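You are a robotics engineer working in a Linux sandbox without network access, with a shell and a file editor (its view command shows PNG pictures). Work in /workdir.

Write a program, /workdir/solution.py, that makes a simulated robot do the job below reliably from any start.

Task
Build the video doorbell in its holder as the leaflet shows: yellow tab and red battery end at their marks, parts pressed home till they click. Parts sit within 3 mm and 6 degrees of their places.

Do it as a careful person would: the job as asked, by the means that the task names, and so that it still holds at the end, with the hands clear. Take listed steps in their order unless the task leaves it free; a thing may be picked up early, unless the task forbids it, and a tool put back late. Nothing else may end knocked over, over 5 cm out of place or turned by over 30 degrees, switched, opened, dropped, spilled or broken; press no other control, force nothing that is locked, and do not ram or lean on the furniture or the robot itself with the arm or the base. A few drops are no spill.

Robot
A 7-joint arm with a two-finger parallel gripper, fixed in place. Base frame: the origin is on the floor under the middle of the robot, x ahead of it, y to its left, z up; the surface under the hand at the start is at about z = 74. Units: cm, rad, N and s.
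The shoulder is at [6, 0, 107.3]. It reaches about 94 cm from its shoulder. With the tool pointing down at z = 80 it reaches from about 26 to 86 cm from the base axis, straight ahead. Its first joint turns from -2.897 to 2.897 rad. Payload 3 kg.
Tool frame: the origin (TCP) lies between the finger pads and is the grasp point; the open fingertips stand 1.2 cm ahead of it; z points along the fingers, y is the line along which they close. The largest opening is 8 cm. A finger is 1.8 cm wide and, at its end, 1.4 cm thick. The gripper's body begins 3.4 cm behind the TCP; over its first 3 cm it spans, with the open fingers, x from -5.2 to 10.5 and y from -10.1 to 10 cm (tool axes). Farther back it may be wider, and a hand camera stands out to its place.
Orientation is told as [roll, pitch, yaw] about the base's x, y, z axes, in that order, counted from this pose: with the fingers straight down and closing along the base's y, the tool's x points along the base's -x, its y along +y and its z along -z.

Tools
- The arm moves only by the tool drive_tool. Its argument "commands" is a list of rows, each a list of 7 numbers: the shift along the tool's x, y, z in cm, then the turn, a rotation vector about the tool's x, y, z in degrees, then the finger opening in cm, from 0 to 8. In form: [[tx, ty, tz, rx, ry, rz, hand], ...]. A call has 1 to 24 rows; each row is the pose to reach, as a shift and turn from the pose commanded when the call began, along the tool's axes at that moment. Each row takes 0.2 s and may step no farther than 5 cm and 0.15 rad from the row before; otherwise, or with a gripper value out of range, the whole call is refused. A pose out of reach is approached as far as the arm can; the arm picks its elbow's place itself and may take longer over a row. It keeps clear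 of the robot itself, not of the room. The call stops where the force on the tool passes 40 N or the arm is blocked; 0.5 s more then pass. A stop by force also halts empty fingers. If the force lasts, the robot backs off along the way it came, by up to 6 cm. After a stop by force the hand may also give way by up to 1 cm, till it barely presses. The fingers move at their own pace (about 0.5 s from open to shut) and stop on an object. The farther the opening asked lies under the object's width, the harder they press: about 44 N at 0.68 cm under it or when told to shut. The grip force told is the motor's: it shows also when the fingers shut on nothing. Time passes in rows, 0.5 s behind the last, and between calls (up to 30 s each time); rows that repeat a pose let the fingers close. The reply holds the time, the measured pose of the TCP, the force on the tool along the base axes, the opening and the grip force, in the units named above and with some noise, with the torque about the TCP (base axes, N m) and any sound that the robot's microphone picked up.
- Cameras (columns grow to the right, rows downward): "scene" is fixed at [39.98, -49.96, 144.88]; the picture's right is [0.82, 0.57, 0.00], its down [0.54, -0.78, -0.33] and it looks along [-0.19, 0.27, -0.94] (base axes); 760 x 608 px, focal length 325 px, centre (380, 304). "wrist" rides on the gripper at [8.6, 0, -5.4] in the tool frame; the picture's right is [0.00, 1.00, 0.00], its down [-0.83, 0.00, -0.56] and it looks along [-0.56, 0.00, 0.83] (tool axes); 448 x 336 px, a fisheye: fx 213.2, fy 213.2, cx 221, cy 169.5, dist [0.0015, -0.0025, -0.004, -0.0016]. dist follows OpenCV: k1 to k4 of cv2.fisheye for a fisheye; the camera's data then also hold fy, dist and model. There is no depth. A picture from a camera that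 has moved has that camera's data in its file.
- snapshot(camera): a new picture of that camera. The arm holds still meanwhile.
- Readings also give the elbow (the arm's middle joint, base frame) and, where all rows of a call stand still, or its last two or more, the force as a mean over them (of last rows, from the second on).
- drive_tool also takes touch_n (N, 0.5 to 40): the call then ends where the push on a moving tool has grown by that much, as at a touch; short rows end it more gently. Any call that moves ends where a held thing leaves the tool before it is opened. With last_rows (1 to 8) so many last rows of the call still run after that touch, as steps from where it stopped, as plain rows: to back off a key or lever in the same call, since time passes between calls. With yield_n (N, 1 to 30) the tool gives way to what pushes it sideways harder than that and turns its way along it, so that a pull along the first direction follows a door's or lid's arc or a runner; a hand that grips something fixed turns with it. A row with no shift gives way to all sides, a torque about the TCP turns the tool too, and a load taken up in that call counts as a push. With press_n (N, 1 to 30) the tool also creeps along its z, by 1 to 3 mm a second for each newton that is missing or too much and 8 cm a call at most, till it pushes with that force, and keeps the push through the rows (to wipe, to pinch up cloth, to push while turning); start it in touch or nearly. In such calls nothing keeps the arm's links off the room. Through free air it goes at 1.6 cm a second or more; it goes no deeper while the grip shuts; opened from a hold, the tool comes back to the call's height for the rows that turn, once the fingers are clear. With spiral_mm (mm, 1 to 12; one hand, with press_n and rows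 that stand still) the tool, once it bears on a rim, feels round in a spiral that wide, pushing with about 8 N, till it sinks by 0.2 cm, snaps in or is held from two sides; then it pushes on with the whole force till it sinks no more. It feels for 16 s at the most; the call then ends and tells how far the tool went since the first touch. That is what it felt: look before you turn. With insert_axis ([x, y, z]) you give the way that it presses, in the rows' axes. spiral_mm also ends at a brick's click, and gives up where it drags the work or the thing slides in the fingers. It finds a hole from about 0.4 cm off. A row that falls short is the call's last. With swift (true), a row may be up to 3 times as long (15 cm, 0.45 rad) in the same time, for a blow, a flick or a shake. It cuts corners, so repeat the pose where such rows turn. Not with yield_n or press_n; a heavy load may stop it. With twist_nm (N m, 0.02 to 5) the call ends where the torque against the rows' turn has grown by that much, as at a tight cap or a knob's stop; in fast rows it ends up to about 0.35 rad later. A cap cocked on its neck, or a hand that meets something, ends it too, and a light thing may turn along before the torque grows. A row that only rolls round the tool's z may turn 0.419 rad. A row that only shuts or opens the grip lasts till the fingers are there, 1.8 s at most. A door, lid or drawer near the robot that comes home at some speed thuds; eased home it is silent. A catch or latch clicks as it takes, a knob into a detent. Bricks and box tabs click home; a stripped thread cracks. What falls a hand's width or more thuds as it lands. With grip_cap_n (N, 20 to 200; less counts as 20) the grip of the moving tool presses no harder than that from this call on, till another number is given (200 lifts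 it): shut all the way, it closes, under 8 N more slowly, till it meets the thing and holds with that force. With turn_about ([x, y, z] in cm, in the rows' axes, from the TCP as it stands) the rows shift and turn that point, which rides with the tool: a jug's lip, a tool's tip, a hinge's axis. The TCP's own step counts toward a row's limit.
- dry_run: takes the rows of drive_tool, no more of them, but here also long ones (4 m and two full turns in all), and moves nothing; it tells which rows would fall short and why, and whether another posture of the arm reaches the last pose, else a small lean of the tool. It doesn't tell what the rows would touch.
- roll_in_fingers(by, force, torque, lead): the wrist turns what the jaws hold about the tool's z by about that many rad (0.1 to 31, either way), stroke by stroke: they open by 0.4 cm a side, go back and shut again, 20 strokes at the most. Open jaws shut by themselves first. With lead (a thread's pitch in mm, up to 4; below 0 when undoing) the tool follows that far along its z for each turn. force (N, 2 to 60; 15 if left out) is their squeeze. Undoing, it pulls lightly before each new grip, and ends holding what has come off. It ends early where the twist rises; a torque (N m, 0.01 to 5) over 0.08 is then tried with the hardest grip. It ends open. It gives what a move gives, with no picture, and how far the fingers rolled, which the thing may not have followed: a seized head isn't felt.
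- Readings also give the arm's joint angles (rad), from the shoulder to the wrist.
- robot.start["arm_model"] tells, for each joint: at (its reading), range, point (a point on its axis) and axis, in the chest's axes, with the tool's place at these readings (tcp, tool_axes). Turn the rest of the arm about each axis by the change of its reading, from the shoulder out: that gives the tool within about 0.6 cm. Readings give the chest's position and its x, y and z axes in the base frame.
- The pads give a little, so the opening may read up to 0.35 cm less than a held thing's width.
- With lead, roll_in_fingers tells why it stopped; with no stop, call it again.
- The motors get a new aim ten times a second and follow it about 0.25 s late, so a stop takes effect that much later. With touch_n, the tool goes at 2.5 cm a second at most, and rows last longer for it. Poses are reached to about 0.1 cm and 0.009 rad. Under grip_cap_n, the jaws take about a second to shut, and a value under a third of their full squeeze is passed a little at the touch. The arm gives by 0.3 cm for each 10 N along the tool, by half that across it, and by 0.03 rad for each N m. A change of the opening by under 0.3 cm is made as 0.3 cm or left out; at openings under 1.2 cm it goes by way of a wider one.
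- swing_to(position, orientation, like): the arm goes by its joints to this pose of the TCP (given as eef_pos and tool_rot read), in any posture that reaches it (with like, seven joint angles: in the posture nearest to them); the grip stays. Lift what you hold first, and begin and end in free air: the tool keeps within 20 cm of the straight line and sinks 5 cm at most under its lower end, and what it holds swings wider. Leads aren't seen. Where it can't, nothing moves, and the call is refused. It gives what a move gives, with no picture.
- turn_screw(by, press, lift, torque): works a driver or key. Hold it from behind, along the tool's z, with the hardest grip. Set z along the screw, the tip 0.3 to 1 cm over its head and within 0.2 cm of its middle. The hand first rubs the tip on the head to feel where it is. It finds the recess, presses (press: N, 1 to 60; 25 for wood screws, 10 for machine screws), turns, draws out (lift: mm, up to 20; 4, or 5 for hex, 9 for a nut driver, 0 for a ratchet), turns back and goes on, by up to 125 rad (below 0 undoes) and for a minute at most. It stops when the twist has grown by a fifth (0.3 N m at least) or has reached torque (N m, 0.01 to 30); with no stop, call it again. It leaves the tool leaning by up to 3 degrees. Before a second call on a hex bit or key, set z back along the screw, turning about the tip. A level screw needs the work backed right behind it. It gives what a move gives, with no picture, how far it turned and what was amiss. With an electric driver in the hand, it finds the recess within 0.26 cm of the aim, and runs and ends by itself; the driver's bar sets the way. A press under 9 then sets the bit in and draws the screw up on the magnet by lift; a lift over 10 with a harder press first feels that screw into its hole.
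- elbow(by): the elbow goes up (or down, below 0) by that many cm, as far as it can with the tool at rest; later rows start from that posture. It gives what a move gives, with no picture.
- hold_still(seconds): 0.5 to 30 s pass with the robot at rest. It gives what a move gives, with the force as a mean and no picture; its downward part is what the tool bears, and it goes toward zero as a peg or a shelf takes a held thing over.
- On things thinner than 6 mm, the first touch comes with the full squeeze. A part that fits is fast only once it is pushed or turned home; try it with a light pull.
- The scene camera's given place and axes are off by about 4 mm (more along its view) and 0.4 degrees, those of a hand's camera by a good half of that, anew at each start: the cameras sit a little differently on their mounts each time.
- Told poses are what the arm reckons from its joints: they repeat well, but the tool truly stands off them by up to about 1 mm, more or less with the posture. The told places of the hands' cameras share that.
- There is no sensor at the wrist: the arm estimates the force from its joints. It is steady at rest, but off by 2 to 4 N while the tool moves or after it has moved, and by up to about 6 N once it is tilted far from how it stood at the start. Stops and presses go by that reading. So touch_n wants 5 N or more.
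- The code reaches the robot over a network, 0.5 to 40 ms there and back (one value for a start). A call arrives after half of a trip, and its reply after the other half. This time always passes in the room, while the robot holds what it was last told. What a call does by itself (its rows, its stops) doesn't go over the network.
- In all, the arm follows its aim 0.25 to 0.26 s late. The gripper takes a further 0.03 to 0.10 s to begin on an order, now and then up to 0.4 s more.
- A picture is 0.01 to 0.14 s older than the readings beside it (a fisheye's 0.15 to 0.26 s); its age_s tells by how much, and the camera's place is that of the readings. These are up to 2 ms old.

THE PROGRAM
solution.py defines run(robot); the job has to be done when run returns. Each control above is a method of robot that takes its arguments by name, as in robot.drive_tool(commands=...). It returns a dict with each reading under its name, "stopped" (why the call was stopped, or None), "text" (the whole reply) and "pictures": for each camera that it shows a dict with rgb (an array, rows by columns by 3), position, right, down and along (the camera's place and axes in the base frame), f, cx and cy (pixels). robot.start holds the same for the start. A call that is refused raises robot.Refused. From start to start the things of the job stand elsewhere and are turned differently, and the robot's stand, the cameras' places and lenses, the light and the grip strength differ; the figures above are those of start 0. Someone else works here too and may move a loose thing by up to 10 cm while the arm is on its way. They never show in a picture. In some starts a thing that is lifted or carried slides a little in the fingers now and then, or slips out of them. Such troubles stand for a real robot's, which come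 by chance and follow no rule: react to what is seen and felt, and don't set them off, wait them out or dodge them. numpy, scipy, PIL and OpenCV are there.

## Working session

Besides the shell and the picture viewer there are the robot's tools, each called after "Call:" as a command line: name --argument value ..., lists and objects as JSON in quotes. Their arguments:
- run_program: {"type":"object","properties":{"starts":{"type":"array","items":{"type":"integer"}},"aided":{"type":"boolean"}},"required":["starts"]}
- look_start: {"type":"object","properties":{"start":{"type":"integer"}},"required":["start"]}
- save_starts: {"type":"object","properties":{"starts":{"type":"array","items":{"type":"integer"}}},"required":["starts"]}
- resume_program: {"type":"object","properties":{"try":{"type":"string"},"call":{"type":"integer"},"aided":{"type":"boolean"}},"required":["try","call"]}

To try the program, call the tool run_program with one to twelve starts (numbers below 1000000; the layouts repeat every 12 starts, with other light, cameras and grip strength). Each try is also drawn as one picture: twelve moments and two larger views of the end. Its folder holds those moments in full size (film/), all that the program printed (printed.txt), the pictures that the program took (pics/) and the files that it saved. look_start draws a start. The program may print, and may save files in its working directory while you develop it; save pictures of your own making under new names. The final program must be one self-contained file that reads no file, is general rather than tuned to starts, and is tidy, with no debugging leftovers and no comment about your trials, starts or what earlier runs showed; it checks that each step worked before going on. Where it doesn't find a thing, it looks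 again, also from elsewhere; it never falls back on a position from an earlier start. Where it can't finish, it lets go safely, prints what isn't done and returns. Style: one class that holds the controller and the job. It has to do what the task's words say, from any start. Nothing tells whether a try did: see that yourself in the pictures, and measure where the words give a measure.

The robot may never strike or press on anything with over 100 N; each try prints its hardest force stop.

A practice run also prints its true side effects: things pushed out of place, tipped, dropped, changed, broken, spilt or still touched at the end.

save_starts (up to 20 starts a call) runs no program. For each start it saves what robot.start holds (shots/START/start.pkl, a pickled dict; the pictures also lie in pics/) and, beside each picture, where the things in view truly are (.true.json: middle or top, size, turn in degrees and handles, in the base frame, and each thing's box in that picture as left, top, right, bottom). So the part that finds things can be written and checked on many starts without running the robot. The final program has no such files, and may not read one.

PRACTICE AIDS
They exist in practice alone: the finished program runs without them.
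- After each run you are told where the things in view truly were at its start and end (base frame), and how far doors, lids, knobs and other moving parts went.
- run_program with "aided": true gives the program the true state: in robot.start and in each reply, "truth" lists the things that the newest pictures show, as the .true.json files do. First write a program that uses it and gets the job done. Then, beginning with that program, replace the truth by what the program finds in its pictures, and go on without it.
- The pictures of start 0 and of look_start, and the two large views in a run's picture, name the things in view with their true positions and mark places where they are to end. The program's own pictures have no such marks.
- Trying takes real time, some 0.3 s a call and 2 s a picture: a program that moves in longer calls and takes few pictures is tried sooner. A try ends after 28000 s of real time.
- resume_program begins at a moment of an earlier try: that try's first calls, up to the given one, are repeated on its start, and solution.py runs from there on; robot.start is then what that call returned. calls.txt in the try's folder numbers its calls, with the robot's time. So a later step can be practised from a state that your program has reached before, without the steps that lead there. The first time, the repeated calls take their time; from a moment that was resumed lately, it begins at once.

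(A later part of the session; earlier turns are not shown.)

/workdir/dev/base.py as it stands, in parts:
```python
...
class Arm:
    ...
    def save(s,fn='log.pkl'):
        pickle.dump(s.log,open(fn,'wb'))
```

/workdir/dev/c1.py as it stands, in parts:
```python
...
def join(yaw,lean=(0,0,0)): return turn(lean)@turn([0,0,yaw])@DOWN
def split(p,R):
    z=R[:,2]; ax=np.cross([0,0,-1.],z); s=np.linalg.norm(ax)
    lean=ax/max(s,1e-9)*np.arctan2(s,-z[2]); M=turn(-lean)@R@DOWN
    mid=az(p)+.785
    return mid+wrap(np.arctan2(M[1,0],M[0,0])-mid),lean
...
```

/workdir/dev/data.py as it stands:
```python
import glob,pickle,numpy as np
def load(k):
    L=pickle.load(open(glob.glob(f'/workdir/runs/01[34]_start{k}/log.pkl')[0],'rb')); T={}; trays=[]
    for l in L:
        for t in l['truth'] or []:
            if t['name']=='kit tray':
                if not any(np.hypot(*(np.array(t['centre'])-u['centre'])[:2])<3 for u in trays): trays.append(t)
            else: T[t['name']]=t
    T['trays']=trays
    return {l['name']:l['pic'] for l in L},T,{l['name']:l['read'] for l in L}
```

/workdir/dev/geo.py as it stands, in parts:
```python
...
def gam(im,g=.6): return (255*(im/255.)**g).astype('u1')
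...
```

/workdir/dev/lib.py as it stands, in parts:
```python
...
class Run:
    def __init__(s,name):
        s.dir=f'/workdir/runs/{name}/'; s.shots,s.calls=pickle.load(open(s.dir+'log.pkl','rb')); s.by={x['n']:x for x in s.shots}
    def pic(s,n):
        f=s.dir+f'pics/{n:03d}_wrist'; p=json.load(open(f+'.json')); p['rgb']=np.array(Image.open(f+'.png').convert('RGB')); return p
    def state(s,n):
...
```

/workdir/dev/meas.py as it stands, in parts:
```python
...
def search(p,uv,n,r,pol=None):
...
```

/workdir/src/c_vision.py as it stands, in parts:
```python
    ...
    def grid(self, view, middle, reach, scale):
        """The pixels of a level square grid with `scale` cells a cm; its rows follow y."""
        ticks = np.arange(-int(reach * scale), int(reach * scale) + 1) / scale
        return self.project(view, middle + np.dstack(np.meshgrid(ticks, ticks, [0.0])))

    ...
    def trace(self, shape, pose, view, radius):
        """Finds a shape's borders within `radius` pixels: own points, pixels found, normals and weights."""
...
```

View /workdir/v/a.png

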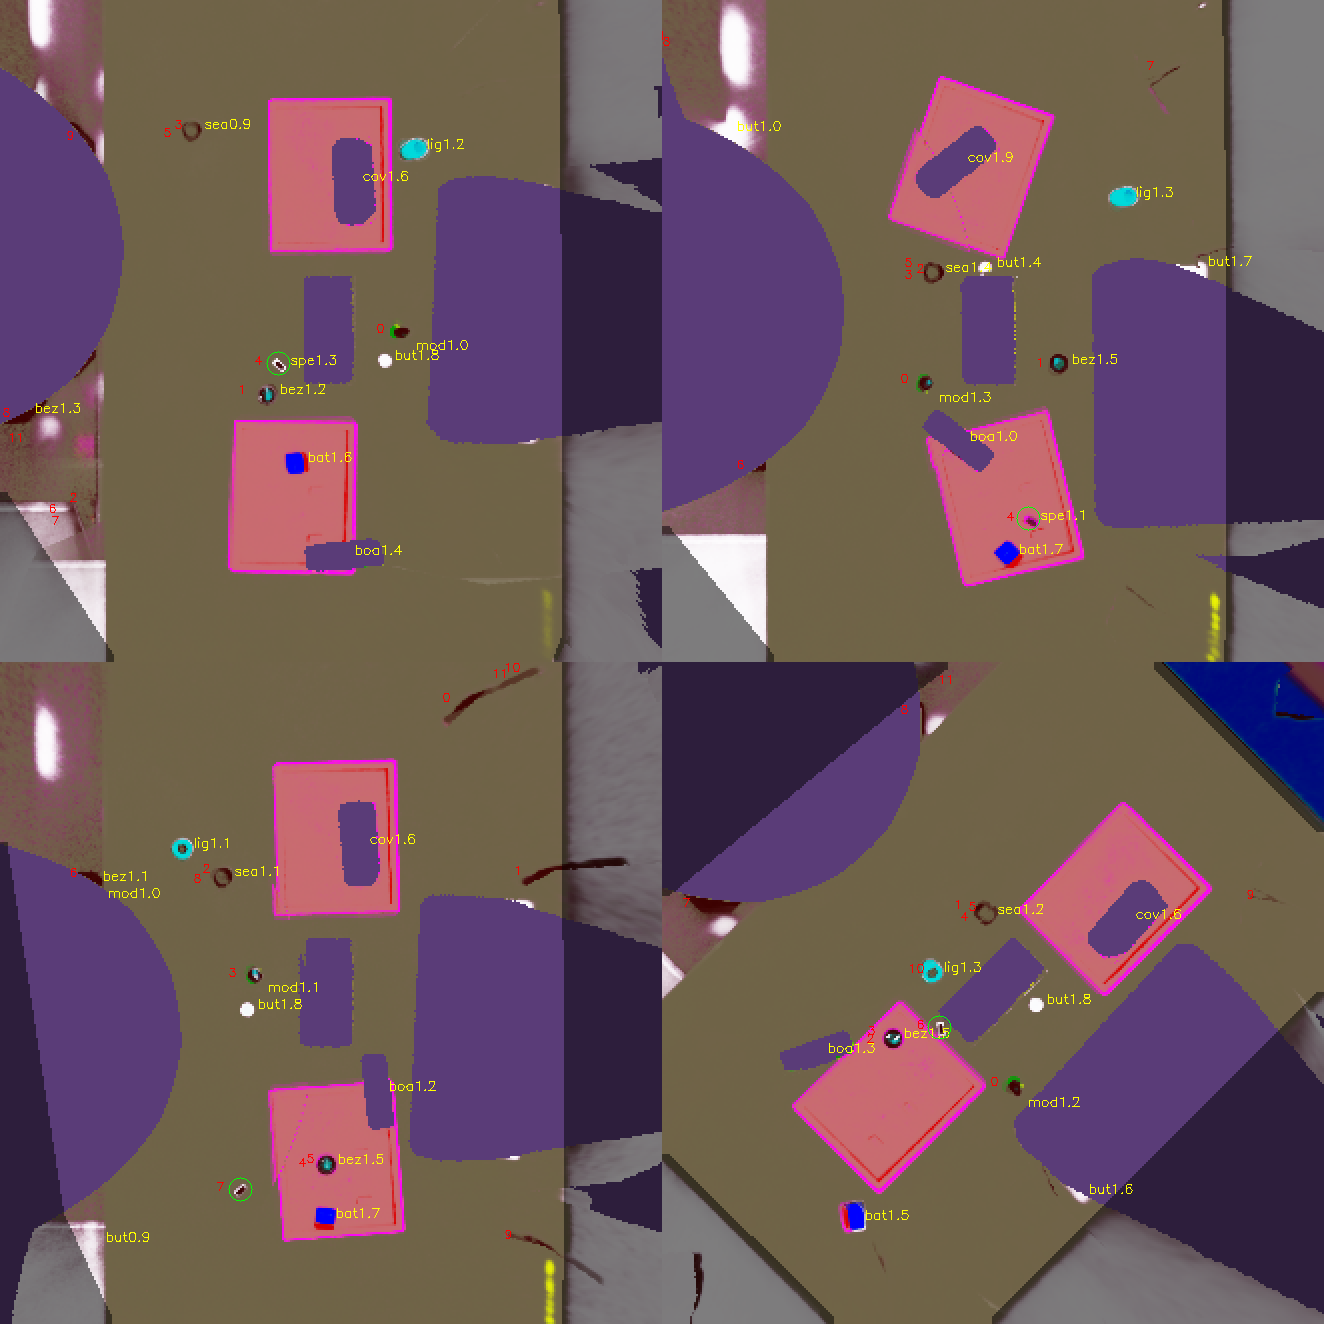

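```bash
cd /workdir; rm v/a.png; ls runs/016_start24/pics | grep png | wc -l; ls runs/016_start24/pics | grep png | tr '\n' ' ' | cut -c1-1500; du -sh runs/016_start24
```

```text
106
000_scene.png 000_wrist.png 001_wrist.png 003_wrist.png 006_wrist.png 008_wrist.png 011_wrist.png 013_wrist.png 015_wrist.png 018_wrist.png 020_wrist.png 022_wrist.png 025_wrist.png 027_wrist.png 029_wrist.png 032_wrist.png 034_wrist.png 036_wrist.png 039_wrist.png 041_wrist.png 043_wrist.png 046_wrist.png 049_wrist.png 051_wrist.png 054_wrist.png 061_wrist.png 063_wrist.png 078_wrist.png 080_wrist.png 083_wrist.png 085_wrist.png 088_wrist.png 100_wrist.png 102_wrist.png 131_wrist.png 133_wrist.png 136_wrist.png 147_wrist.png 149_wrist.png 163_wrist.png 166_wrist.png 168_wrist.png 170_wrist.png 172_wrist.png 183_wrist.png 185_wrist.png 195_wrist.png 197_wrist.png 200_wrist.png 202_wrist.png 204_wrist.png 224_wrist.png 226_wrist.png 228_wrist.png 239_wrist.png 241_wrist.png 254_wrist.png 256_wrist.png 258_wrist.png 260_wrist.png 263_wrist.png 273_wrist.png 277_wrist.png 289_wrist.png 291_wrist.png 294_wrist.png 296_wrist.png 298_wrist.png 308_wrist.png 311_wrist.png 323_wrist.png 325_wrist.png 327_wrist.png 330_wrist.png 332_wrist.png 342_wrist.png 344_wrist.png 356_wrist.png 358_wrist.png 360_wrist.png 362_wrist.png 364_wrist.png 375_wrist.png 377_wrist.png 391_wrist.png 393_wrist.png 395_wrist.png 397_wrist.png 399_wrist.png 413_wrist.png 415_wrist.png 417_wrist.png 419_wrist.png 423_wrist.png 425_wrist.png 430_wrist.png 432_wrist.png 434_wrist.png 438_wrist.png 440_wrist.png 444_wrist.png 446_wrist.png 451_wrist.png 453_wrist.png 457_wrist.png 459_wrist.png 
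22M	runs/016_start24
```

```bash
cd /workdir/dev; python - <<'E'
s=open('lib.py').read()
s=s.replace("s.by={x['n']:x for x in s.shots}","s.by={x['n']:x for x in s.shots}; s.files=dict(zip(s.by,sorted(glob.glob(s.dir+'pics/*_wrist.png'),key=lambda f:int(f.split('/')[-1].split('_')[0]))[1:]))")
s=s.replace("f=s.dir+f'pics/{n:03d}_wrist'; p=","f=s.files[n][:-4]; p=")
s="import os\nif os.path.exists('/workdir/v/a.png'): os.remove('/workdir/v/a.png')\n"+s
open('lib.py','w').write(s)
E
cat > q10.py <<'E'
from lib import *
R=Run('016_start24'); print(len(R.shots),len(R.files))
ims=[gam(R.pic(n)['rgb'],.8) for n in (358,381,383)]
for r,n in (('016_start26',39),('016_start34',153),('016_start28',43)):
    R=Run(r); ims.append(gam(R.pic(n)['rgb'],.8))
save('../v/a.png',grid(ims,3))
E
python q10.py
```

```text
104 104
```

View /workdir/v/a.png

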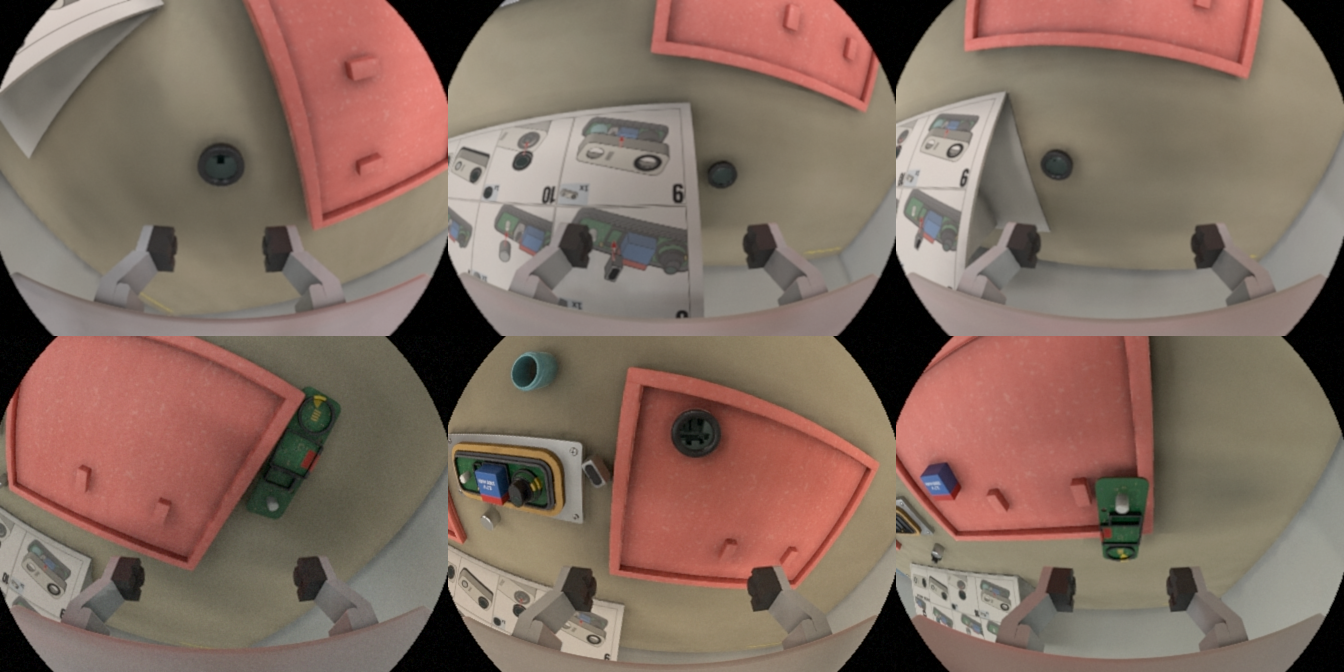

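```bash
cd /workdir/dev; cat > st.py <<'E'
import sys,glob,re,numpy as np
S={}
for f in sorted(sum((glob.glob(f'/workdir/runs/{r}_*/trace.txt') for r in sys.argv[1:]),[])):
    cur=None
    for l in open(f):
        if '== ' in l: name=l.split('== ')[1].strip()
        if ' hold ' in l:
            if cur is None or cur.get('done') or len(cur['holds'])>=2: cur=dict(holds=[],at=[],spiral=0,f=f.split('/')[-2]); S.setdefault(name,[]).append(cur)
            cur['holds'].append([float(x) for x in re.findall(r'-?\d+\.\d+',l.split('hold')[1])][:6])
        if '!!' in l and cur: cur['done']=1
        m=re.search(r'at h (\S+) xy (\S+) (\S+)',l)
        if m and cur: cur['at'].append([float(x) for x in m.groups()]); cur.setdefault('kinds',[]).append(kind); kind=''
        elif 'call insert' in l: kind='spiral' if 'spiral' in l else 'press' if 'press_n' in l else 'touch'; cur['spiral']+=kind=='spiral'
        elif ' hold ' in l: kind=''
        if ' insert True' in l or ' insert False' in l: cur['ok']='True' in l; cur['done']=1
f2=lambda a:' '.join(f'{x:5.2f}' for x in a)
for n,L in S.items():
    L=[c for c in L if 'ok' in c]; T=np.array([c['at'][c['kinds'].index('touch')] for c in L]); E=np.array([c['at'][-1] for c in L]); H=np.array([c['holds'][:2] for c in L])
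    print(f'{n:10s} n={len(L)} ok={sum(c["ok"] for c in L)} spirals',''.join(str(c['spiral']) for c in L),'| touch xy sd',f2(T[:,1:].std(0)),'| end',f2(E.mean(0)),'sd',f2(E.std(0)))
    print('     touch h',f2(np.sort(T[:,0]))); print('     hold1',f2(H[:,0,:3].mean(0)),'sd',f2(H[:,0,:3].std(0)),'hold2',f2(H[:,1,:3].mean(0)),'sd',f2(H[:,1].std(0)))
E
python st.py 016; grep -h "review" ../runs/016*/trace.txt | sed 's/.*true//; s/\].*//' | sort | uniq -c | sort -k2 | awk '{printf "%s;", $0}' | sed 's/  */ /g' | cut -c1-2500
```

```text
board      n=10 ok=10 spirals 0000000003 | touch xy sd  0.02  0.03 | end  1.90  0.04  0.01 sd  0.07  0.13  0.07
     touch h  1.76  1.82  1.87  1.89  1.89  1.91  1.93  1.95  1.98  2.21
     hold1  0.01  0.03  0.01 sd  0.07  0.10  0.02 hold2  0.03 -0.06  0.00 sd  0.07  0.08  0.03  0.07  0.55  0.28
module     n=13 ok=10 spirals 3031000030001 | touch xy sd  0.04  0.04 | end  1.84  0.04  0.14 sd  0.26  0.08  0.11
     touch h  1.84  1.84  1.84  1.87  1.88  1.89  1.91  1.92  2.02  2.07  2.12  2.14  2.16
     hold1 -0.00  0.00  0.04 sd  0.10  0.06  0.02 hold2  0.03  0.02 -0.01 sd  0.11  0.05  0.03  0.00  0.00  0.00
battery    n=10 ok=10 spirals 0001101110 | touch xy sd  0.03  0.02 | end  1.79  0.03  0.02 sd  0.18  0.09  0.08
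     touch h  1.81  1.82  1.85  1.88  1.88  2.01  2.03  2.10  2.16  2.44
     hold1 -0.02 -0.01  0.02 sd  0.05  0.09  0.02 hold2 -0.00  0.02  0.01 sd  0.04  0.09  0.03  0.00  0.00  0.00
speaker    n=9 ok=9 spirals 010010001 | touch xy sd  0.02  0.04 | end  1.66  0.04 -0.02 sd  0.05  0.10  0.14
     touch h  1.56  1.65  1.67  1.71  1.72  1.74  2.14  2.17  2.17
     hold1  0.01  0.02  0.03 sd  0.05  0.03  0.03 hold2  0.03 -0.02  0.03 sd  0.04  0.06  0.03  0.00  0.00  0.00
button     n=9 ok=9 spirals 100010000 | touch xy sd  0.04  0.02 | end  2.31 -0.04  0.06 sd  0.06  0.07  0.03
     touch h  2.28  2.36  2.43  2.45  2.46  2.50  2.67  2.70  2.86
     hold1  0.11 -0.05  0.02 sd  0.07  0.09  0.01 hold2  0.05  0.07  0.01 sd  0.05  0.10  0.00  0.00  0.00  0.00
light ring n=9 ok=9 spirals 000000001 | touch xy sd  0.04  0.03 | end  1.64 -0.02  0.06 sd  0.03  0.05  0.08
     touch h  1.58  1.60  1.62  1.64  1.65  1.65  1.68  1.69  4.09
     hold1  0.09 -0.03  0.01 sd  0.04  0.06  0.02 hold2 -0.07  0.04  0.03 sd  0.07  0.10  0.01  0.00  0.00  0.00
seal       n=9 ok=9 spirals 000000000 | touch xy sd  0.04  0.04 | end  2.70  0.01  0.01 sd  0.03  0.05  0.02
     touch h  2.65  2.68  2.68  2.69  2.69  2.72  2.73  2.74  2.75
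     hold1  0.04 -0.00  0.01 sd  0.07  0.05  0.01 hold2 -0.03  0.04  0.00 sd  0.08  0.09  0.01  0.00  0.00  0.00
cover      n=9 ok=9 spirals 000000000 | touch xy sd  0.02  0.04 | end  1.74  0.01  0.02 sd  0.02  0.03  0.04
     touch h  1.86  1.86  1.87  1.88  1.89  1.90  1.90  1.90  1.92
     hold1 -0.01 -0.04  0.00 sd  0.03  0.07  0.02 hold2  0.01  0.04  0.01 sd  0.08  0.11  0.01  0.07  0.22  0.09
bezel      n=9 ok=8 spirals 000000000 | touch xy sd  0.04  0.04 | end  3.78 -0.06  0.05 sd  0.06  0.05  0.04
     touch h  3.88  3.92  3.95  3.95  3.97  3.98  4.00  4.00  4.01
     hold1  0.08 -0.03  0.02 sd  0.08  0.04  0.01 hold2  0.02 -0.05  0.01 sd  0.05  0.06  0.01  0.00  0.00  0.00
 1 -0.5 -0.1 z1.7 y1 t0; 1 -0.5 0.0 z1.7 y0 t0; 1 -0.5 0.1 z1.7 y0 t0; 1 -0.5 0.1 z1.7 y1 t0; 4 -0.6 0.0 z1.7 y0 t0; 1 -0.6 0.0 z1.7 y1 t0; 1 -0.6 0.1 z1.7 y0 t0; 1 -4.0 -0.1 z2.1 y107 t0; 1 -4.1 0.0 z1.7 y2 t0; 1 -4.1 0.0 z2.1 y57 t0; 2 -4.2 -0.1 z1.7 y0 t0; 1 -4.2 -0.1 z2.1 y-78 t0; 1 -4.2 -0.1 z2.1 y4 t0; 1 -4.2 -0.1 z3.9 y-115 t0; 1 -4.2 -0.1 z4.0 y-18 t0; 1 -4.2 0.0 z1.7 y-1 t0; 2 -4.2 0.0 z1.7 y0 t0; 2 -4.2 0.0 z1.7 y1 t0; 1 -4.2 0.0 z2.1 y-35 t0; 1 -4.2 0.0 z2.1 y154 t0; 1 -4.2 0.0 z2.1 y44 t0; 1 -4.2 0.0 z3.9 y-21 t0; 1 -4.2 0.0 z3.9 y133 t0; 1 -4.2 0.0 z3.9 y140 t0; 1 -4.2 0.0 z3.9 y32 t0; 1 -4.2 0.1 z1.7 y-2 t0; 1 -4.2 0.1 z1.7 y1 t0; 1 -4.2 0.1 z3.9 y-80 t0; 1 -4.2 0.1 z3.9 y130 t0; 1 -4.3 0.0 z2.1 y-68 t0; 1 -4.3 0.1 z2.1 y-137 t0; 5 0.0 0.0 z1.5 y0 t0; 1 0.0 0.0 z1.5 y1 t0; 9 0.0 0.0 z1.7 y0 t0; 3 0.1 -0.0 z1.5 y0 t0; 1 0.1 0.1 z1.5 y0 t0; 1 1.8 -0.4 z1.7 y-180 t0; 1 1.9 -0.2 z1.7 y-1 t0; 1 1.9 -0.2 z1.7 y-180 t0; 1 1.9 -0.3 z1.7 y0 t0; 2 1.9 -0.4 z1.7 y-180 t0; 1 1.9 -0.4 z1.7 y0 t0; 1 2.0 -0.3 z1.7 y0 t0; 1 2.0 -0.4 z1.7 y0 t0; 1 4.2 -0.0 z1.7 y-83 t0; 1 4.2 -0.0 z1.7 y160 t0; 1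 4.2 -0.0 z1.7 y174 t0; 1 4.2 -0.0 z1.7 y82 t0; 1 4.2 -0.0 z2.4 y-130 t0; 2 4.2 -0.0 z2.4 y-51 t0; 1 4.2 -0.0 z2.4 y-94 t0; 1 4.2 -0.0 z2.4 y142 t0; 1 4.2 -0.0 z2.4 y21 t0; 1 4.2 0.1 z1.7 y-126 t0; 1 4.2 0.1 z1.7 y-15 t0; 1 4.2 0.1 z1.7 y56 t0; 1 4.2 0.1 z2.4 y-72 t0; 1 4.3 -0.1 z1.7 y-127 t0; 1 4.3 0.1 z2.4 y-22 t0; 1 4.3 0.1 z2.4 y-31 t0; 1 4.4 0.1 z1.7 y-62 t0;
```

```bash
cd /workdir/src; wc -l *; cat a_head.py b_motion.py
```

```text
  267 a_head.py
  130 b_motion.py
  386 c_vision.py
  112 d_search.py
  216 e_job.py
 1111 total
"""Builds the video doorbell in its holder, guided by the wrist camera and by touch.

Units are cm, rad and N.  A pose is a 4 x 4 matrix in the base frame.  The frame of a
thing has its origin in the middle of its underside, with z up; in the finished doorbell
all frames are parallel, and x points from the lens to the button.
"""
from contextlib import suppress
from itertools import product
from types import SimpleNamespace as Record

import cv2
import numpy as np
from scipy.spatial.transform import Rotation

TABLE_Z = 74.0
TRAY_FLOOR, TRAY_RIM = 0.8, 1.7
SHOULDER = np.array([6.0, 0.0, 107.3])
FINGERTIP = 1.2                                 # ahead of the TCP
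CARRY_HEIGHT = 5.4                              # over the table, clear of all that lies on it
STIFFNESS = 23.0                                # of the arm, N per cm
UP = np.array([0.0, 0.0, 1.0])
TOOL_DOWN = np.diag([-1.0, 1.0, -1.0, 1.0])     # the tool's axes at roll = pitch = yaw = 0

# Colours as (log G, log R/G, log B/G) relative to the lit table: name, middle and spread.
TRAY_TONE = (-0.2, 0.57, 0.1)
COLOURS = [
    ("ground", (-0.08, 0.0, 0.0), (0.2, 0.03, 0.04)),
    ("ground", (-0.7, -0.02, 0.02), (0.3, 0.035, 0.04)),
    ("tray", TRAY_TONE, (0.22, 0.06, 0.04)),
    ("tray", (-0.9, 0.57, 0.11), (0.4, 0.1, 0.06)),
    ("blend", (-0.1, 0.27, 0.09), (0.3, 0.12, 0.06)),
    ("dark", (-1.1, -0.07, 0.17), (0.4, 0.07, 0.06)),
    ("dark", (-1.5, 0.2, 0.18), (0.35, 0.13, 0.04)),
    ("pale", (0.3, -0.07, 0.16), (0.3, 0.04, 0.045)),
    ("green", (-0.45, -0.44, -0.15), (0.25, 0.17, 0.1)),
    ("blue", (-0.25, -0.3, 0.6), (0.3, 0.2, 0.12)),
    ("teal", (-0.15, -0.4, 0.22), (0.35, 0.1, 0.05)),
    ("red", (-0.72, 0.95, 0.09), (0.22, 0.12, 0.09)),
    ("yellow", (0.05, 0.16, -0.24), (0.2, 0.05, 0.08)),
    ("yellow", (-0.2, 0.08, -0.65), (0.4, 0.08, 0.22)),
]
HUES, MEANS, SPREADS = (np.array(column) for column in zip(*COLOURS))
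# How much a pixel of some colour speaks for a surface; colours not named count as -1, a blend as 0.
SURFACES = {
    "nothing": dict.fromkeys(HUES, 0),
    "vague": dict.fromkeys(HUES, 0),            # not even its border can be relied on
    "unknown": dict.fromkeys(HUES, 0),
    "around": {"ground": 0, "tray": 0, "red": -0.3},
    "shade": {"ground": 0.5, "tray": 0.5, "red": 0, "dark": -0.3},
    "mirror": {"pale": 0.3, "ground": 0, "tray": 0, "red": 0, "dark": -0.2},
    "tray": {"tray": 1, "red": 0.7, "dark": 0, "pale": 0, "green": 0, "blue": 0, "teal": 0},
    "dark": {"dark": 1, "green": 0, "pale": -0.5},
    "glass": {"dark": 1, "teal": 0.7, "green": 0.3, "pale": 0},
    "pale": {"pale": 1, "dark": -0.5},
    "green": {"green": 1, "dark": 0, "yellow": 0, "teal": 0},
    "blue": {"blue": 1, "pale": 0, "teal": 0},
    "teal": {"teal": 1, "dark": 0, "pale": 0},
    "bore": {"teal": 0.7, "dark": 0.3, "ground": 0, "tray": 0, "red": 0, "green": 0, "pale": 0},
    "red": {"red": 1, "tray": -0.2},
    "yellow": {"yellow": 2, "green": -0.5},
    "print": {"pale": 1, "dark": 0.3, "green": 0.3, "blue": 0.3, "teal": 0.3},
}
LABELS = list(SURFACES)
VAGUE, AROUND, SOLID = (LABELS.index(name) for name in ("vague", "around", "tray"))
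VOTES = np.float32([[{"blend": 0, **votes}.get(hue, -1) for votes in SURFACES.values()] for hue in HUES])


def frame(shift=(0, 0, 0), turn=(0, 0, 0)):
    """The pose with this origin and this rotation vector."""
    pose = np.eye(4)
    pose[:3, :3] = cv2.Rodrigues(np.array(turn, float))[0]
    pose[:3, 3] = shift
    return pose


def carry(pose, points):
    """Points given in a frame, told in the frame's parent."""
    return np.asarray(points) @ pose[:3, :3].T + pose[:3, 3]


def unit(vectors):
    return vectors / np.maximum(np.linalg.norm(vectors, axis=-1, keepdims=True), 1e-9)


def wrap(angle):
    return (angle + np.pi) % (2 * np.pi) - np.pi


def heading(angle):
    return np.array([np.cos(angle), np.sin(angle), 0.0])


def azimuth(place):
    return np.arctan2(place[1] - SHOULDER[1], place[0] - SHOULDER[0])


def tilt(pose):
    """The angle between a frame's z and the vertical."""
    return np.arccos(np.clip(pose[2, 2], -1, 1))


def tool_pose(place, yaw, lean=(0, 0, 0)):
    """The tool pointing down, turned about the vertical and then leant by a level rotation vector."""
    return frame(place, lean) @ frame(turn=yaw * UP) @ TOOL_DOWN


def lattice(*ranges, step):
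    """Points that fill a box."""
    ticks = [np.linspace(low, high, int(np.ceil((high - low) / step)) + 1) for low, high in ranges]
    return np.stack(np.meshgrid(*ticks), axis=-1).reshape(-1, 3)


def block(half, heights, side, top=None, at=(0, 0), corner=0.05, hole=None):
    """An upright prism on a circle or a rounded rectangle.

    `hole` is (wall thickness, height of its floor).
    """
    if np.isscalar(half):
        half, corner = (half, half), half
    core = (np.array(half) - corner) * [[1, 1], [-1, 1], [-1, -1], [1, -1]]
    step = max(0.25, max(half) / 20)
    points, normals = [], []
    for k in range(4):
        start, end = core[k], core[(k + 1) % 4]
        arc = np.linspace(0, np.pi / 2, int(np.ceil(corner * np.pi / 2 / step)), endpoint=False)
        line = np.linspace(start, end, int(np.ceil(np.linalg.norm(end - start) / step)), endpoint=False)
        angles = k * np.pi / 2 + np.r_[arc, np.full(len(line), np.pi / 2)]
        normals.append(np.c_[np.cos(angles), np.sin(angles)])
        points.append(np.r_[np.tile(start, (len(arc), 1)), line] + corner * normals[-1] + at)
    points, normals = np.vstack(points), np.vstack(normals)
    if hole:
        wall, floor = hole
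        hole = block(np.subtract(half, wall), (floor, heights[1]), side, top, at, max(corner - wall, 0.05))
    return Record(rims=np.array([np.c_[points, np.full(len(points), z)] for z in heights]),
                  normals=np.c_[normals, np.zeros(len(normals))], half=np.array(half), corner=corner,
                  at=np.array(at), heights=heights, hole=hole,
                  side=LABELS.index(side), top=LABELS.index(top or side))


# The things as blocks, from the bottom up.
SHAPES = {
    "holder": [
        block((9.1, 4.01), (0, 0.83), "unknown", "pale", corner=0.2),
        block((7.54, 3.25), (0.88, 1.58), "unknown", "yellow", corner=1.99),
        block((6.94, 2.65), (1.58, 1.63), "glass", corner=1.4),
        block(0.15, (2.03, 2.04), "yellow", at=(-2.5, 1.4)),
        block(0.15, (2.03, 2.04), "yellow", at=(2.7, 1.4))],
    "tray": [
        block((11.6, 9.1), (-0.01, TRAY_FLOOR), "tray"),
        block((12.5, 10), (0, TRAY_RIM), "tray", hole=(0.9, TRAY_FLOOR))],
    "leaflet foot": [
        block((21, 1), (-0.01, 0), "around", at=(0, -0.4)),
        block((21, 2.5), (0, 0.01), "print", at=(0, 3.1)),
        block((24, 3), (0.01, 0.02), "unknown", at=(0, 8.6))],
    "leaflet": [
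        block((21.5, 15.5), (-10, 0), "print", at=(0, 15.5))],
    "snag": [
        block((0.9, 0.7), (-0.5, 0), "unknown")],
    "board": [
        block((6.09, 1.91), (0, 0.18), "green", corner=0.73),
        block((0.81, 0.44), (0.18, 0.19), "red", at=(-0.6, 1.3)),
        block(1.59, (0.2, 0.58), "dark", at=(-4.2, 0)),
        block(1.3, (0.58, 0.59), "vague", at=(-4.2, 0)),
        block((1.73, 1.9), (0.2, 0.63), "vague", at=(-0.6, 0), hole=(0.18, 0.2)),
        block((0.8, 1.47), (0.2, 0.75), "vague", at=(1.9, -0.33), hole=(0.18, 0.2)),
        block(0.45, (0.2, 1.32), "pale", at=(4.2, 0))],
    "module": [
        block(1.27, (0, 0.88), "green", "dark"),
        block((0.15, 0.31), (0.72, 0.89), "yellow", at=(-1.16, -0.44), corner=0.1),
        block((0.69, 1.06), (0.9, 1.92), "dark", corner=0.69),
        block(0.46, (1.92, 1.93), "glass", at=(0, 0.39))],
    "battery": [
        block((1.43, 1.17), (0, 1.67), "blue", at=(0, -0.42)),
        block((1.43, 0.42), (0, 1.67), "red", at=(0, 1.17))],
    "speaker": [
        block((0.54, 1.11), (0, 1.58), "mirror", "pale"),
        block((0.38, 0.92), (1.62, 1.63), "dark", corner=0.38)],
    "button": [
        block(1.02, (0, 1.89), "mirror", "pale")],
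    "light ring": [
        block(1.43, (0, 1.92), "teal"),
        block(1.32, (1.92, 2.43), "teal"),
        block(1.13, (2.43, 2.44), "bore")],
    "seal": [
        block(1.3, (-0.02, -0.01), "shade"),
        block(1.58, (0, 1.63), "dark", hole=(0.22, 0))],
    "cover": [
        block((6.79, 2.49), (0, 2.39), "mirror", "pale", corner=1.2),
        block(1.92, (2.42, 2.43), "dark", at=(-4.2, 0)),
        block(1.38, (2.42, 2.43), "unknown", at=(-4.2, 0)),
        block(1.36, (2.36, 2.37), "unknown", at=(4.2, 0))],
    "bezel": [
        block(1.66, (0.35, 1.08), "dark", "glass")],
}
# The colour by which a thing is spotted, and the turn after which it looks the same (0 if round).
LOOKS = {
    "holder": ("yellow", np.pi), "tray": ("tray", np.pi), "board": ("green", 2 * np.pi),
    "module": ("dark", 2 * np.pi), "battery": ("blue", 2 * np.pi), "speaker": ("dark", np.pi),
    "button": ("pale", 0), "light ring": ("teal", 0), "seal": ("dark", 0),
    "cover": ("pale", 2 * np.pi), "bezel": ("dark", 0),
}

# The ways in which a small part may lie, as rotation vectors.
POSTURES = np.pi * np.array([(0, 0, 0), (0.15, 0, 0), (0.5, 0, 0), (-0.5, 0, 0), (0, 0.5, 0), (0, -0.5, 0)])
LEAFLET_SLOPE = np.radians(60)


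def grip(across, width, at, depth):
    """A hold on a part: the closing direction (None for any), the width met, and a point between
    the pads that the fingertips pass by `depth`."""
    return Record(across=across, width=width, at=np.array(at, float), depth=depth)


def fitting(seat, rim, lodged, clicks, *grips):
    """How a part goes in: its seat in the holder's frame, the height at which it lands if it misses the
    way in, and the height under which it has found it. Only the first grip leaves room for the fingers."""
    return Record(seat=np.array(seat, float), rim=rim, lodged=lodged, clicks=clicks, grips=grips)


# The parts in the leaflet's order.
X, Y = 0.0, np.pi / 2
PARTS = {
    "board": fitting((0, 0, 1.5), 2.1, 2.0, False, grip(Y, 3.6, (-0.6, 0, 0.5), 0.25),
                     *(grip(Y, 3.7, (x, 0, 0.25), 0.25) for x in (-4.2, -2, 1.5, 4))),
    "module": fitting((-4.2, 0, 1.7), 2.1, 1.95, True, grip(X, 1.35, (0, 0, 1.65), 0.3),
                      grip(Y, 2.1, (0, 0, 1.65), 0.3), grip(None, 2.5, (0, 0, 0.6), 0.35)),
    "battery": fitting((-0.58, 0.02, 1.7), 2.2, 1.98, True, grip(Y, 3.15, (0, 0, 1.2), 0.4),
                       grip(X, 2.85, (0, 0, 1.2), 0.4)),
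    "speaker": fitting((1.92, -0.3, 1.7), 2.3, 1.98, False, grip(Y, 2.2, (0.2, 0, 1.15), 0.35),
                       grip(X, 1.1, (0, 0, 1.15), 0.35)),
    "button": fitting((4.2, 0, 2.4), 2.85, 2.68, True, grip(None, 2.05, (0, 0, 1.25), 0.45)),
    "light ring": fitting((4.2, 0, 1.7), 4.3, 1.95, False, grip(None, 2.8, (0, 0, 1.6), 0.4)),
    "seal": fitting((-4.2, 0, 2.1), 3.6, 3.0, False, grip(None, 0.35, (0, 1.4, 1.35), 0.3)),
    "cover": fitting((0, 0, 1.7), 4.3, 1.98, True, grip(Y, 4.95, (0, 0, 1.6), 0.6),
                     *(grip(Y, 4.95, (x, 0, 1.6), 0.6) for x in (-4, -2, 2, 4))),
    "bezel": fitting((-4.2, 0, 3.85), 4.2, 4.08, True, grip(None, 3.25, (0, 0, 0.8), 0.3)),
}

# A finger's sections along the tool: z, half width along x, inner and outer y from the pad.
FINGER = [(1.25, 0.95, -0.05, 1.45), (-0.9, 1.0, -0.05, 1.6), (-2.2, 1.1, 1.0, 3.0), (-3.6, 1.2, 0.3, 3.0)]
FINGER_POINTS = np.vstack([lattice((-0.9, 0.9), (0, 1.4), (0, FINGERTIP), step=0.62),
                           lattice((-1, 1), (0.5, 2.6), (-2.4, -1.4), step=1.1)])
# The hand, the camera, the box opposite it and the flange.
BODY_POINTS = np.vstack([lattice((-2.6, 2.6), (-10.1, 10.1), (-6, -3.4), step=2.6),
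                         lattice((6.6, 10.6), (-2, 2), (-6.4, -4.4), step=2),
                         lattice((-5.3, -5.3), (-2.5, 2.5), (-9, -5), step=2.5),
                         lattice((-3, 3), (-10.1, 10.1), (-10, -10), step=7),
                         lattice((-7, 7), (-7, 7), (-12, -12), step=7)])


class Doorbell:
    """Drives the arm, finds the things in its pictures and fits the parts one by one."""

    def __init__(self, robot):
        self.robot = robot
        self.reading = robot.start
        self.tool = self.measured()             # the pose last commanded
        self.hand = 8.0                         # the opening last commanded
        self.clicked = False
        self.cast = None                        # the table's hue in this light
        self.mount = np.eye(4)                  # how the camera truly sits in its told place
        self.poses = {}
        self.trays = []
        self.snags = []                         # unseen things that a fingertip met
        self.loose = list(PARTS)
        self.held = None
        self.assembly = None                    # the holder's frame, shifted by the play of shell and board

    # ------------------------------------------------------------------ moving

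    def measured(self):
        turn = Rotation.from_euler("xyz", self.reading["tool_rot"]).as_rotvec()
        return frame(self.reading["eef_pos"], turn) @ TOOL_DOWN

    @staticmethod
    def yaw_and_lean(pose):
        """The inverse of tool_pose, with the yaw that the last joint reaches without passing its stop."""
        axis = np.cross(-UP, pose[:3, 2])
        lean = unit(axis) * np.arctan2(np.linalg.norm(axis), -pose[2, 2])
        level = frame(turn=-lean) @ pose @ TOOL_DOWN
        middle = azimuth(pose[:3, 3]) + np.pi / 4
        return middle + wrap(np.arctan2(level[1, 0], level[0, 0]) - middle), lean

    def line(self, start, end, step):
        """Poses from one to another, at most `step` cm and one row's turn apart."""
        (yaw0, lean0), (yaw1, lean1) = self.yaw_and_lean(start), self.yaw_and_lean(end)
        shift, turn = end[:3, 3] - start[:3, 3], abs(yaw1 - yaw0) + np.linalg.norm(lean1 - lean0)
        count = int(np.ceil(max(1, np.linalg.norm(shift) / step, turn / 0.14)))
        return [tool_pose(start[:3, 3] + t * shift, yaw0 + t * (yaw1 - yaw0), lean0 + t * (lean1 - lean0))
                for t in np.arange(1, count + 1) / count]

    def drive(self, poses, **options):
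        """Runs through poses and tells whether the last was reached. Raises if a held part is lost."""
        for first in range(0, len(poses), 24):
            rows = np.linalg.inv(self.tool) @ poses[first:first + 24]
            turns = Rotation.from_matrix(rows[:, :3, :3]).as_rotvec(degrees=True)
            self.reading = self.robot.drive_tool(
                commands=np.c_[rows[:, :3, 3], turns, np.full(len(rows), self.hand)].tolist(), **options)
            self.tool = self.tool @ rows[-1]
            self.clicked |= any(word in str(self.reading.get("heard")) for word in ("snap", "click"))
            stopped = bool(self.reading["stopped"]) or any(key.startswith("out of reach") for key in self.reading)
            if stopped:
                break
        error = np.linalg.inv(self.tool) @ self.measured()
        share = 1.0 if stopped or np.linalg.norm(error[:3, 3]) > 0.12 else 0.5
        self.tool = self.tool @ frame(share * error[:3, 3], share * Rotation.from_matrix(error[:3, :3]).as_rotvec())
        if self.held and self.reading["opening"] < 0.4 * self.held.width:
            name, self.held = self.held.name, None
            self.poses[name] = frame((*self.tool[:2, 3], TABLE_Z))
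            raise RuntimeError(f"the {name} slipped out of the fingers")
        return not stopped

    def move(self, goal, step=3.0, **options):
        return self.drive(self.line(self.tool, goal, step) + [goal] * 2, **options)

    def stay(self, rows, **options):
        return self.drive([self.tool] * rows, **options)

    def rise(self, distance, step=2.0):
        self.move(frame(distance * UP) @ self.tool, step)

    def settle(self, goal):
        """Closes in on a nearby pose till the arm's own reckoning agrees with it."""
        for _ in range(4):
            error = np.linalg.inv(goal) @ self.measured()
            if np.linalg.norm(error[:2, 3]) < 0.03 and Rotation.from_matrix(error[:3, :3]).magnitude() < 0.004:
                break
            self.move(goal)

    def travel(self, goal):
        """Goes to a pose over the things on the table, drawing back on the way where the leaflet is near."""
        inward = -heading(azimuth(self.poses.get("holder", goal)[:3, 3]))
        room = min(1.0, self.clearance([self.tool]), self.clearance([goal])) - 0.1
        routes = []
        for detour in (0, 4, 8, 14):
            aside = frame(detour * (inward + 0.3 * UP))
            corners = [self.tool, aside @ self.tool, aside @ goal, goal] if detour else [self.tool, goal]
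            routes.append([pose for start, end in zip(corners, corners[1:])
                           for pose in self.line(start, end, 3.0 if self.held else 4.6)])
            if self.clearance(routes[-1]) >= room:
                break
        if not self.drive(max(routes, key=self.clearance) + [goal] * 2):
            raise RuntimeError("the arm was stopped on its way")

    # ------------------------------------------------------------------ room for the hand

    @staticmethod
    def distance(shape, points):
        """How far points, given in a shape's frame, are from it; below 0 inside."""
        def outline(part):
            off = np.abs(points[..., :2] - part.at) - part.half + part.corner
            return np.linalg.norm(np.maximum(off, 0), axis=-1) + np.minimum(off.max(-1), 0) - part.corner

        distances = []
        for part in shape:
            across = np.maximum(outline(part), -outline(part.hole)) if part.hole else outline(part)
            above = np.maximum(part.heights[0] - points[..., 2], points[..., 2] - part.heights[1])
            distances.append(np.hypot(np.maximum(across, 0), np.maximum(above, 0))
                             + np.minimum(np.maximum(across, above), 0))
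        return np.min(distances, axis=0)

    def room_at(self, points, ignoring=None):
        """The distance from each point to the nearest thing on the table."""
        things = [(SHAPES[name], pose) for name, pose in self.poses.items() if name != ignoring]
        things += [(SHAPES["tray"], pose) for pose in self.trays] + [(SHAPES["snag"], pose) for pose in self.snags]
        return np.min([np.full(points.shape[:-1], np.inf)]
                      + [self.distance(shape, carry(np.linalg.inv(pose), points)) for shape, pose in things], axis=0)

    def clearance(self, poses, opening=None, ignoring=None):
        """The least room that the hand and what it holds have in these poses; the body counts as larger."""
        opening = self.reading["opening"] if opening is None else opening
        finger = FINGER_POINTS + [0, opening / 2, 0]
        near = [finger, finger * [1, -1, 1]]
        if self.held:
            near.append(carry(self.held.pose, self.corners(self.held.name)[::5]))
        own = np.vstack([BODY_POINTS, *near])
        points = np.array([carry(pose, own) for pose in poses])
        room = np.minimum(self.room_at(points, ignoring), points[..., 2] - TABLE_Z)
        room[:, :len(BODY_POINTS)] -= 0.5
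        return min(room.min(), min(self.wrist(pose)[2] for pose in poses) - TABLE_Z - 10)

    @staticmethod
    def corners(name):
        return np.vstack([part.rims.reshape(-1, 3) for part in SHAPES[name]])

    @staticmethod
    def wrist(pose):
        """The place where the forearm ends."""
        flange = carry(pose, (0, 0, -21))
        outward = flange - SHOULDER
        return flange - 8.8 * unit(outward - pose[:3, 2] * (outward @ pose[:3, 2]))

    def strain(self, pose):
        """0 for a pose that the arm takes with ease, 1 and more for one that it cannot take."""
        stretch = np.linalg.norm(self.wrist(pose) - SHOULDER)
        twist = abs(self.yaw_and_lean(pose)[0] - azimuth(pose[:3, 3]) - np.pi / 4)
        return max(0, (stretch - 69.5) / 1.7, (twist - 2.3) / 0.4)
```

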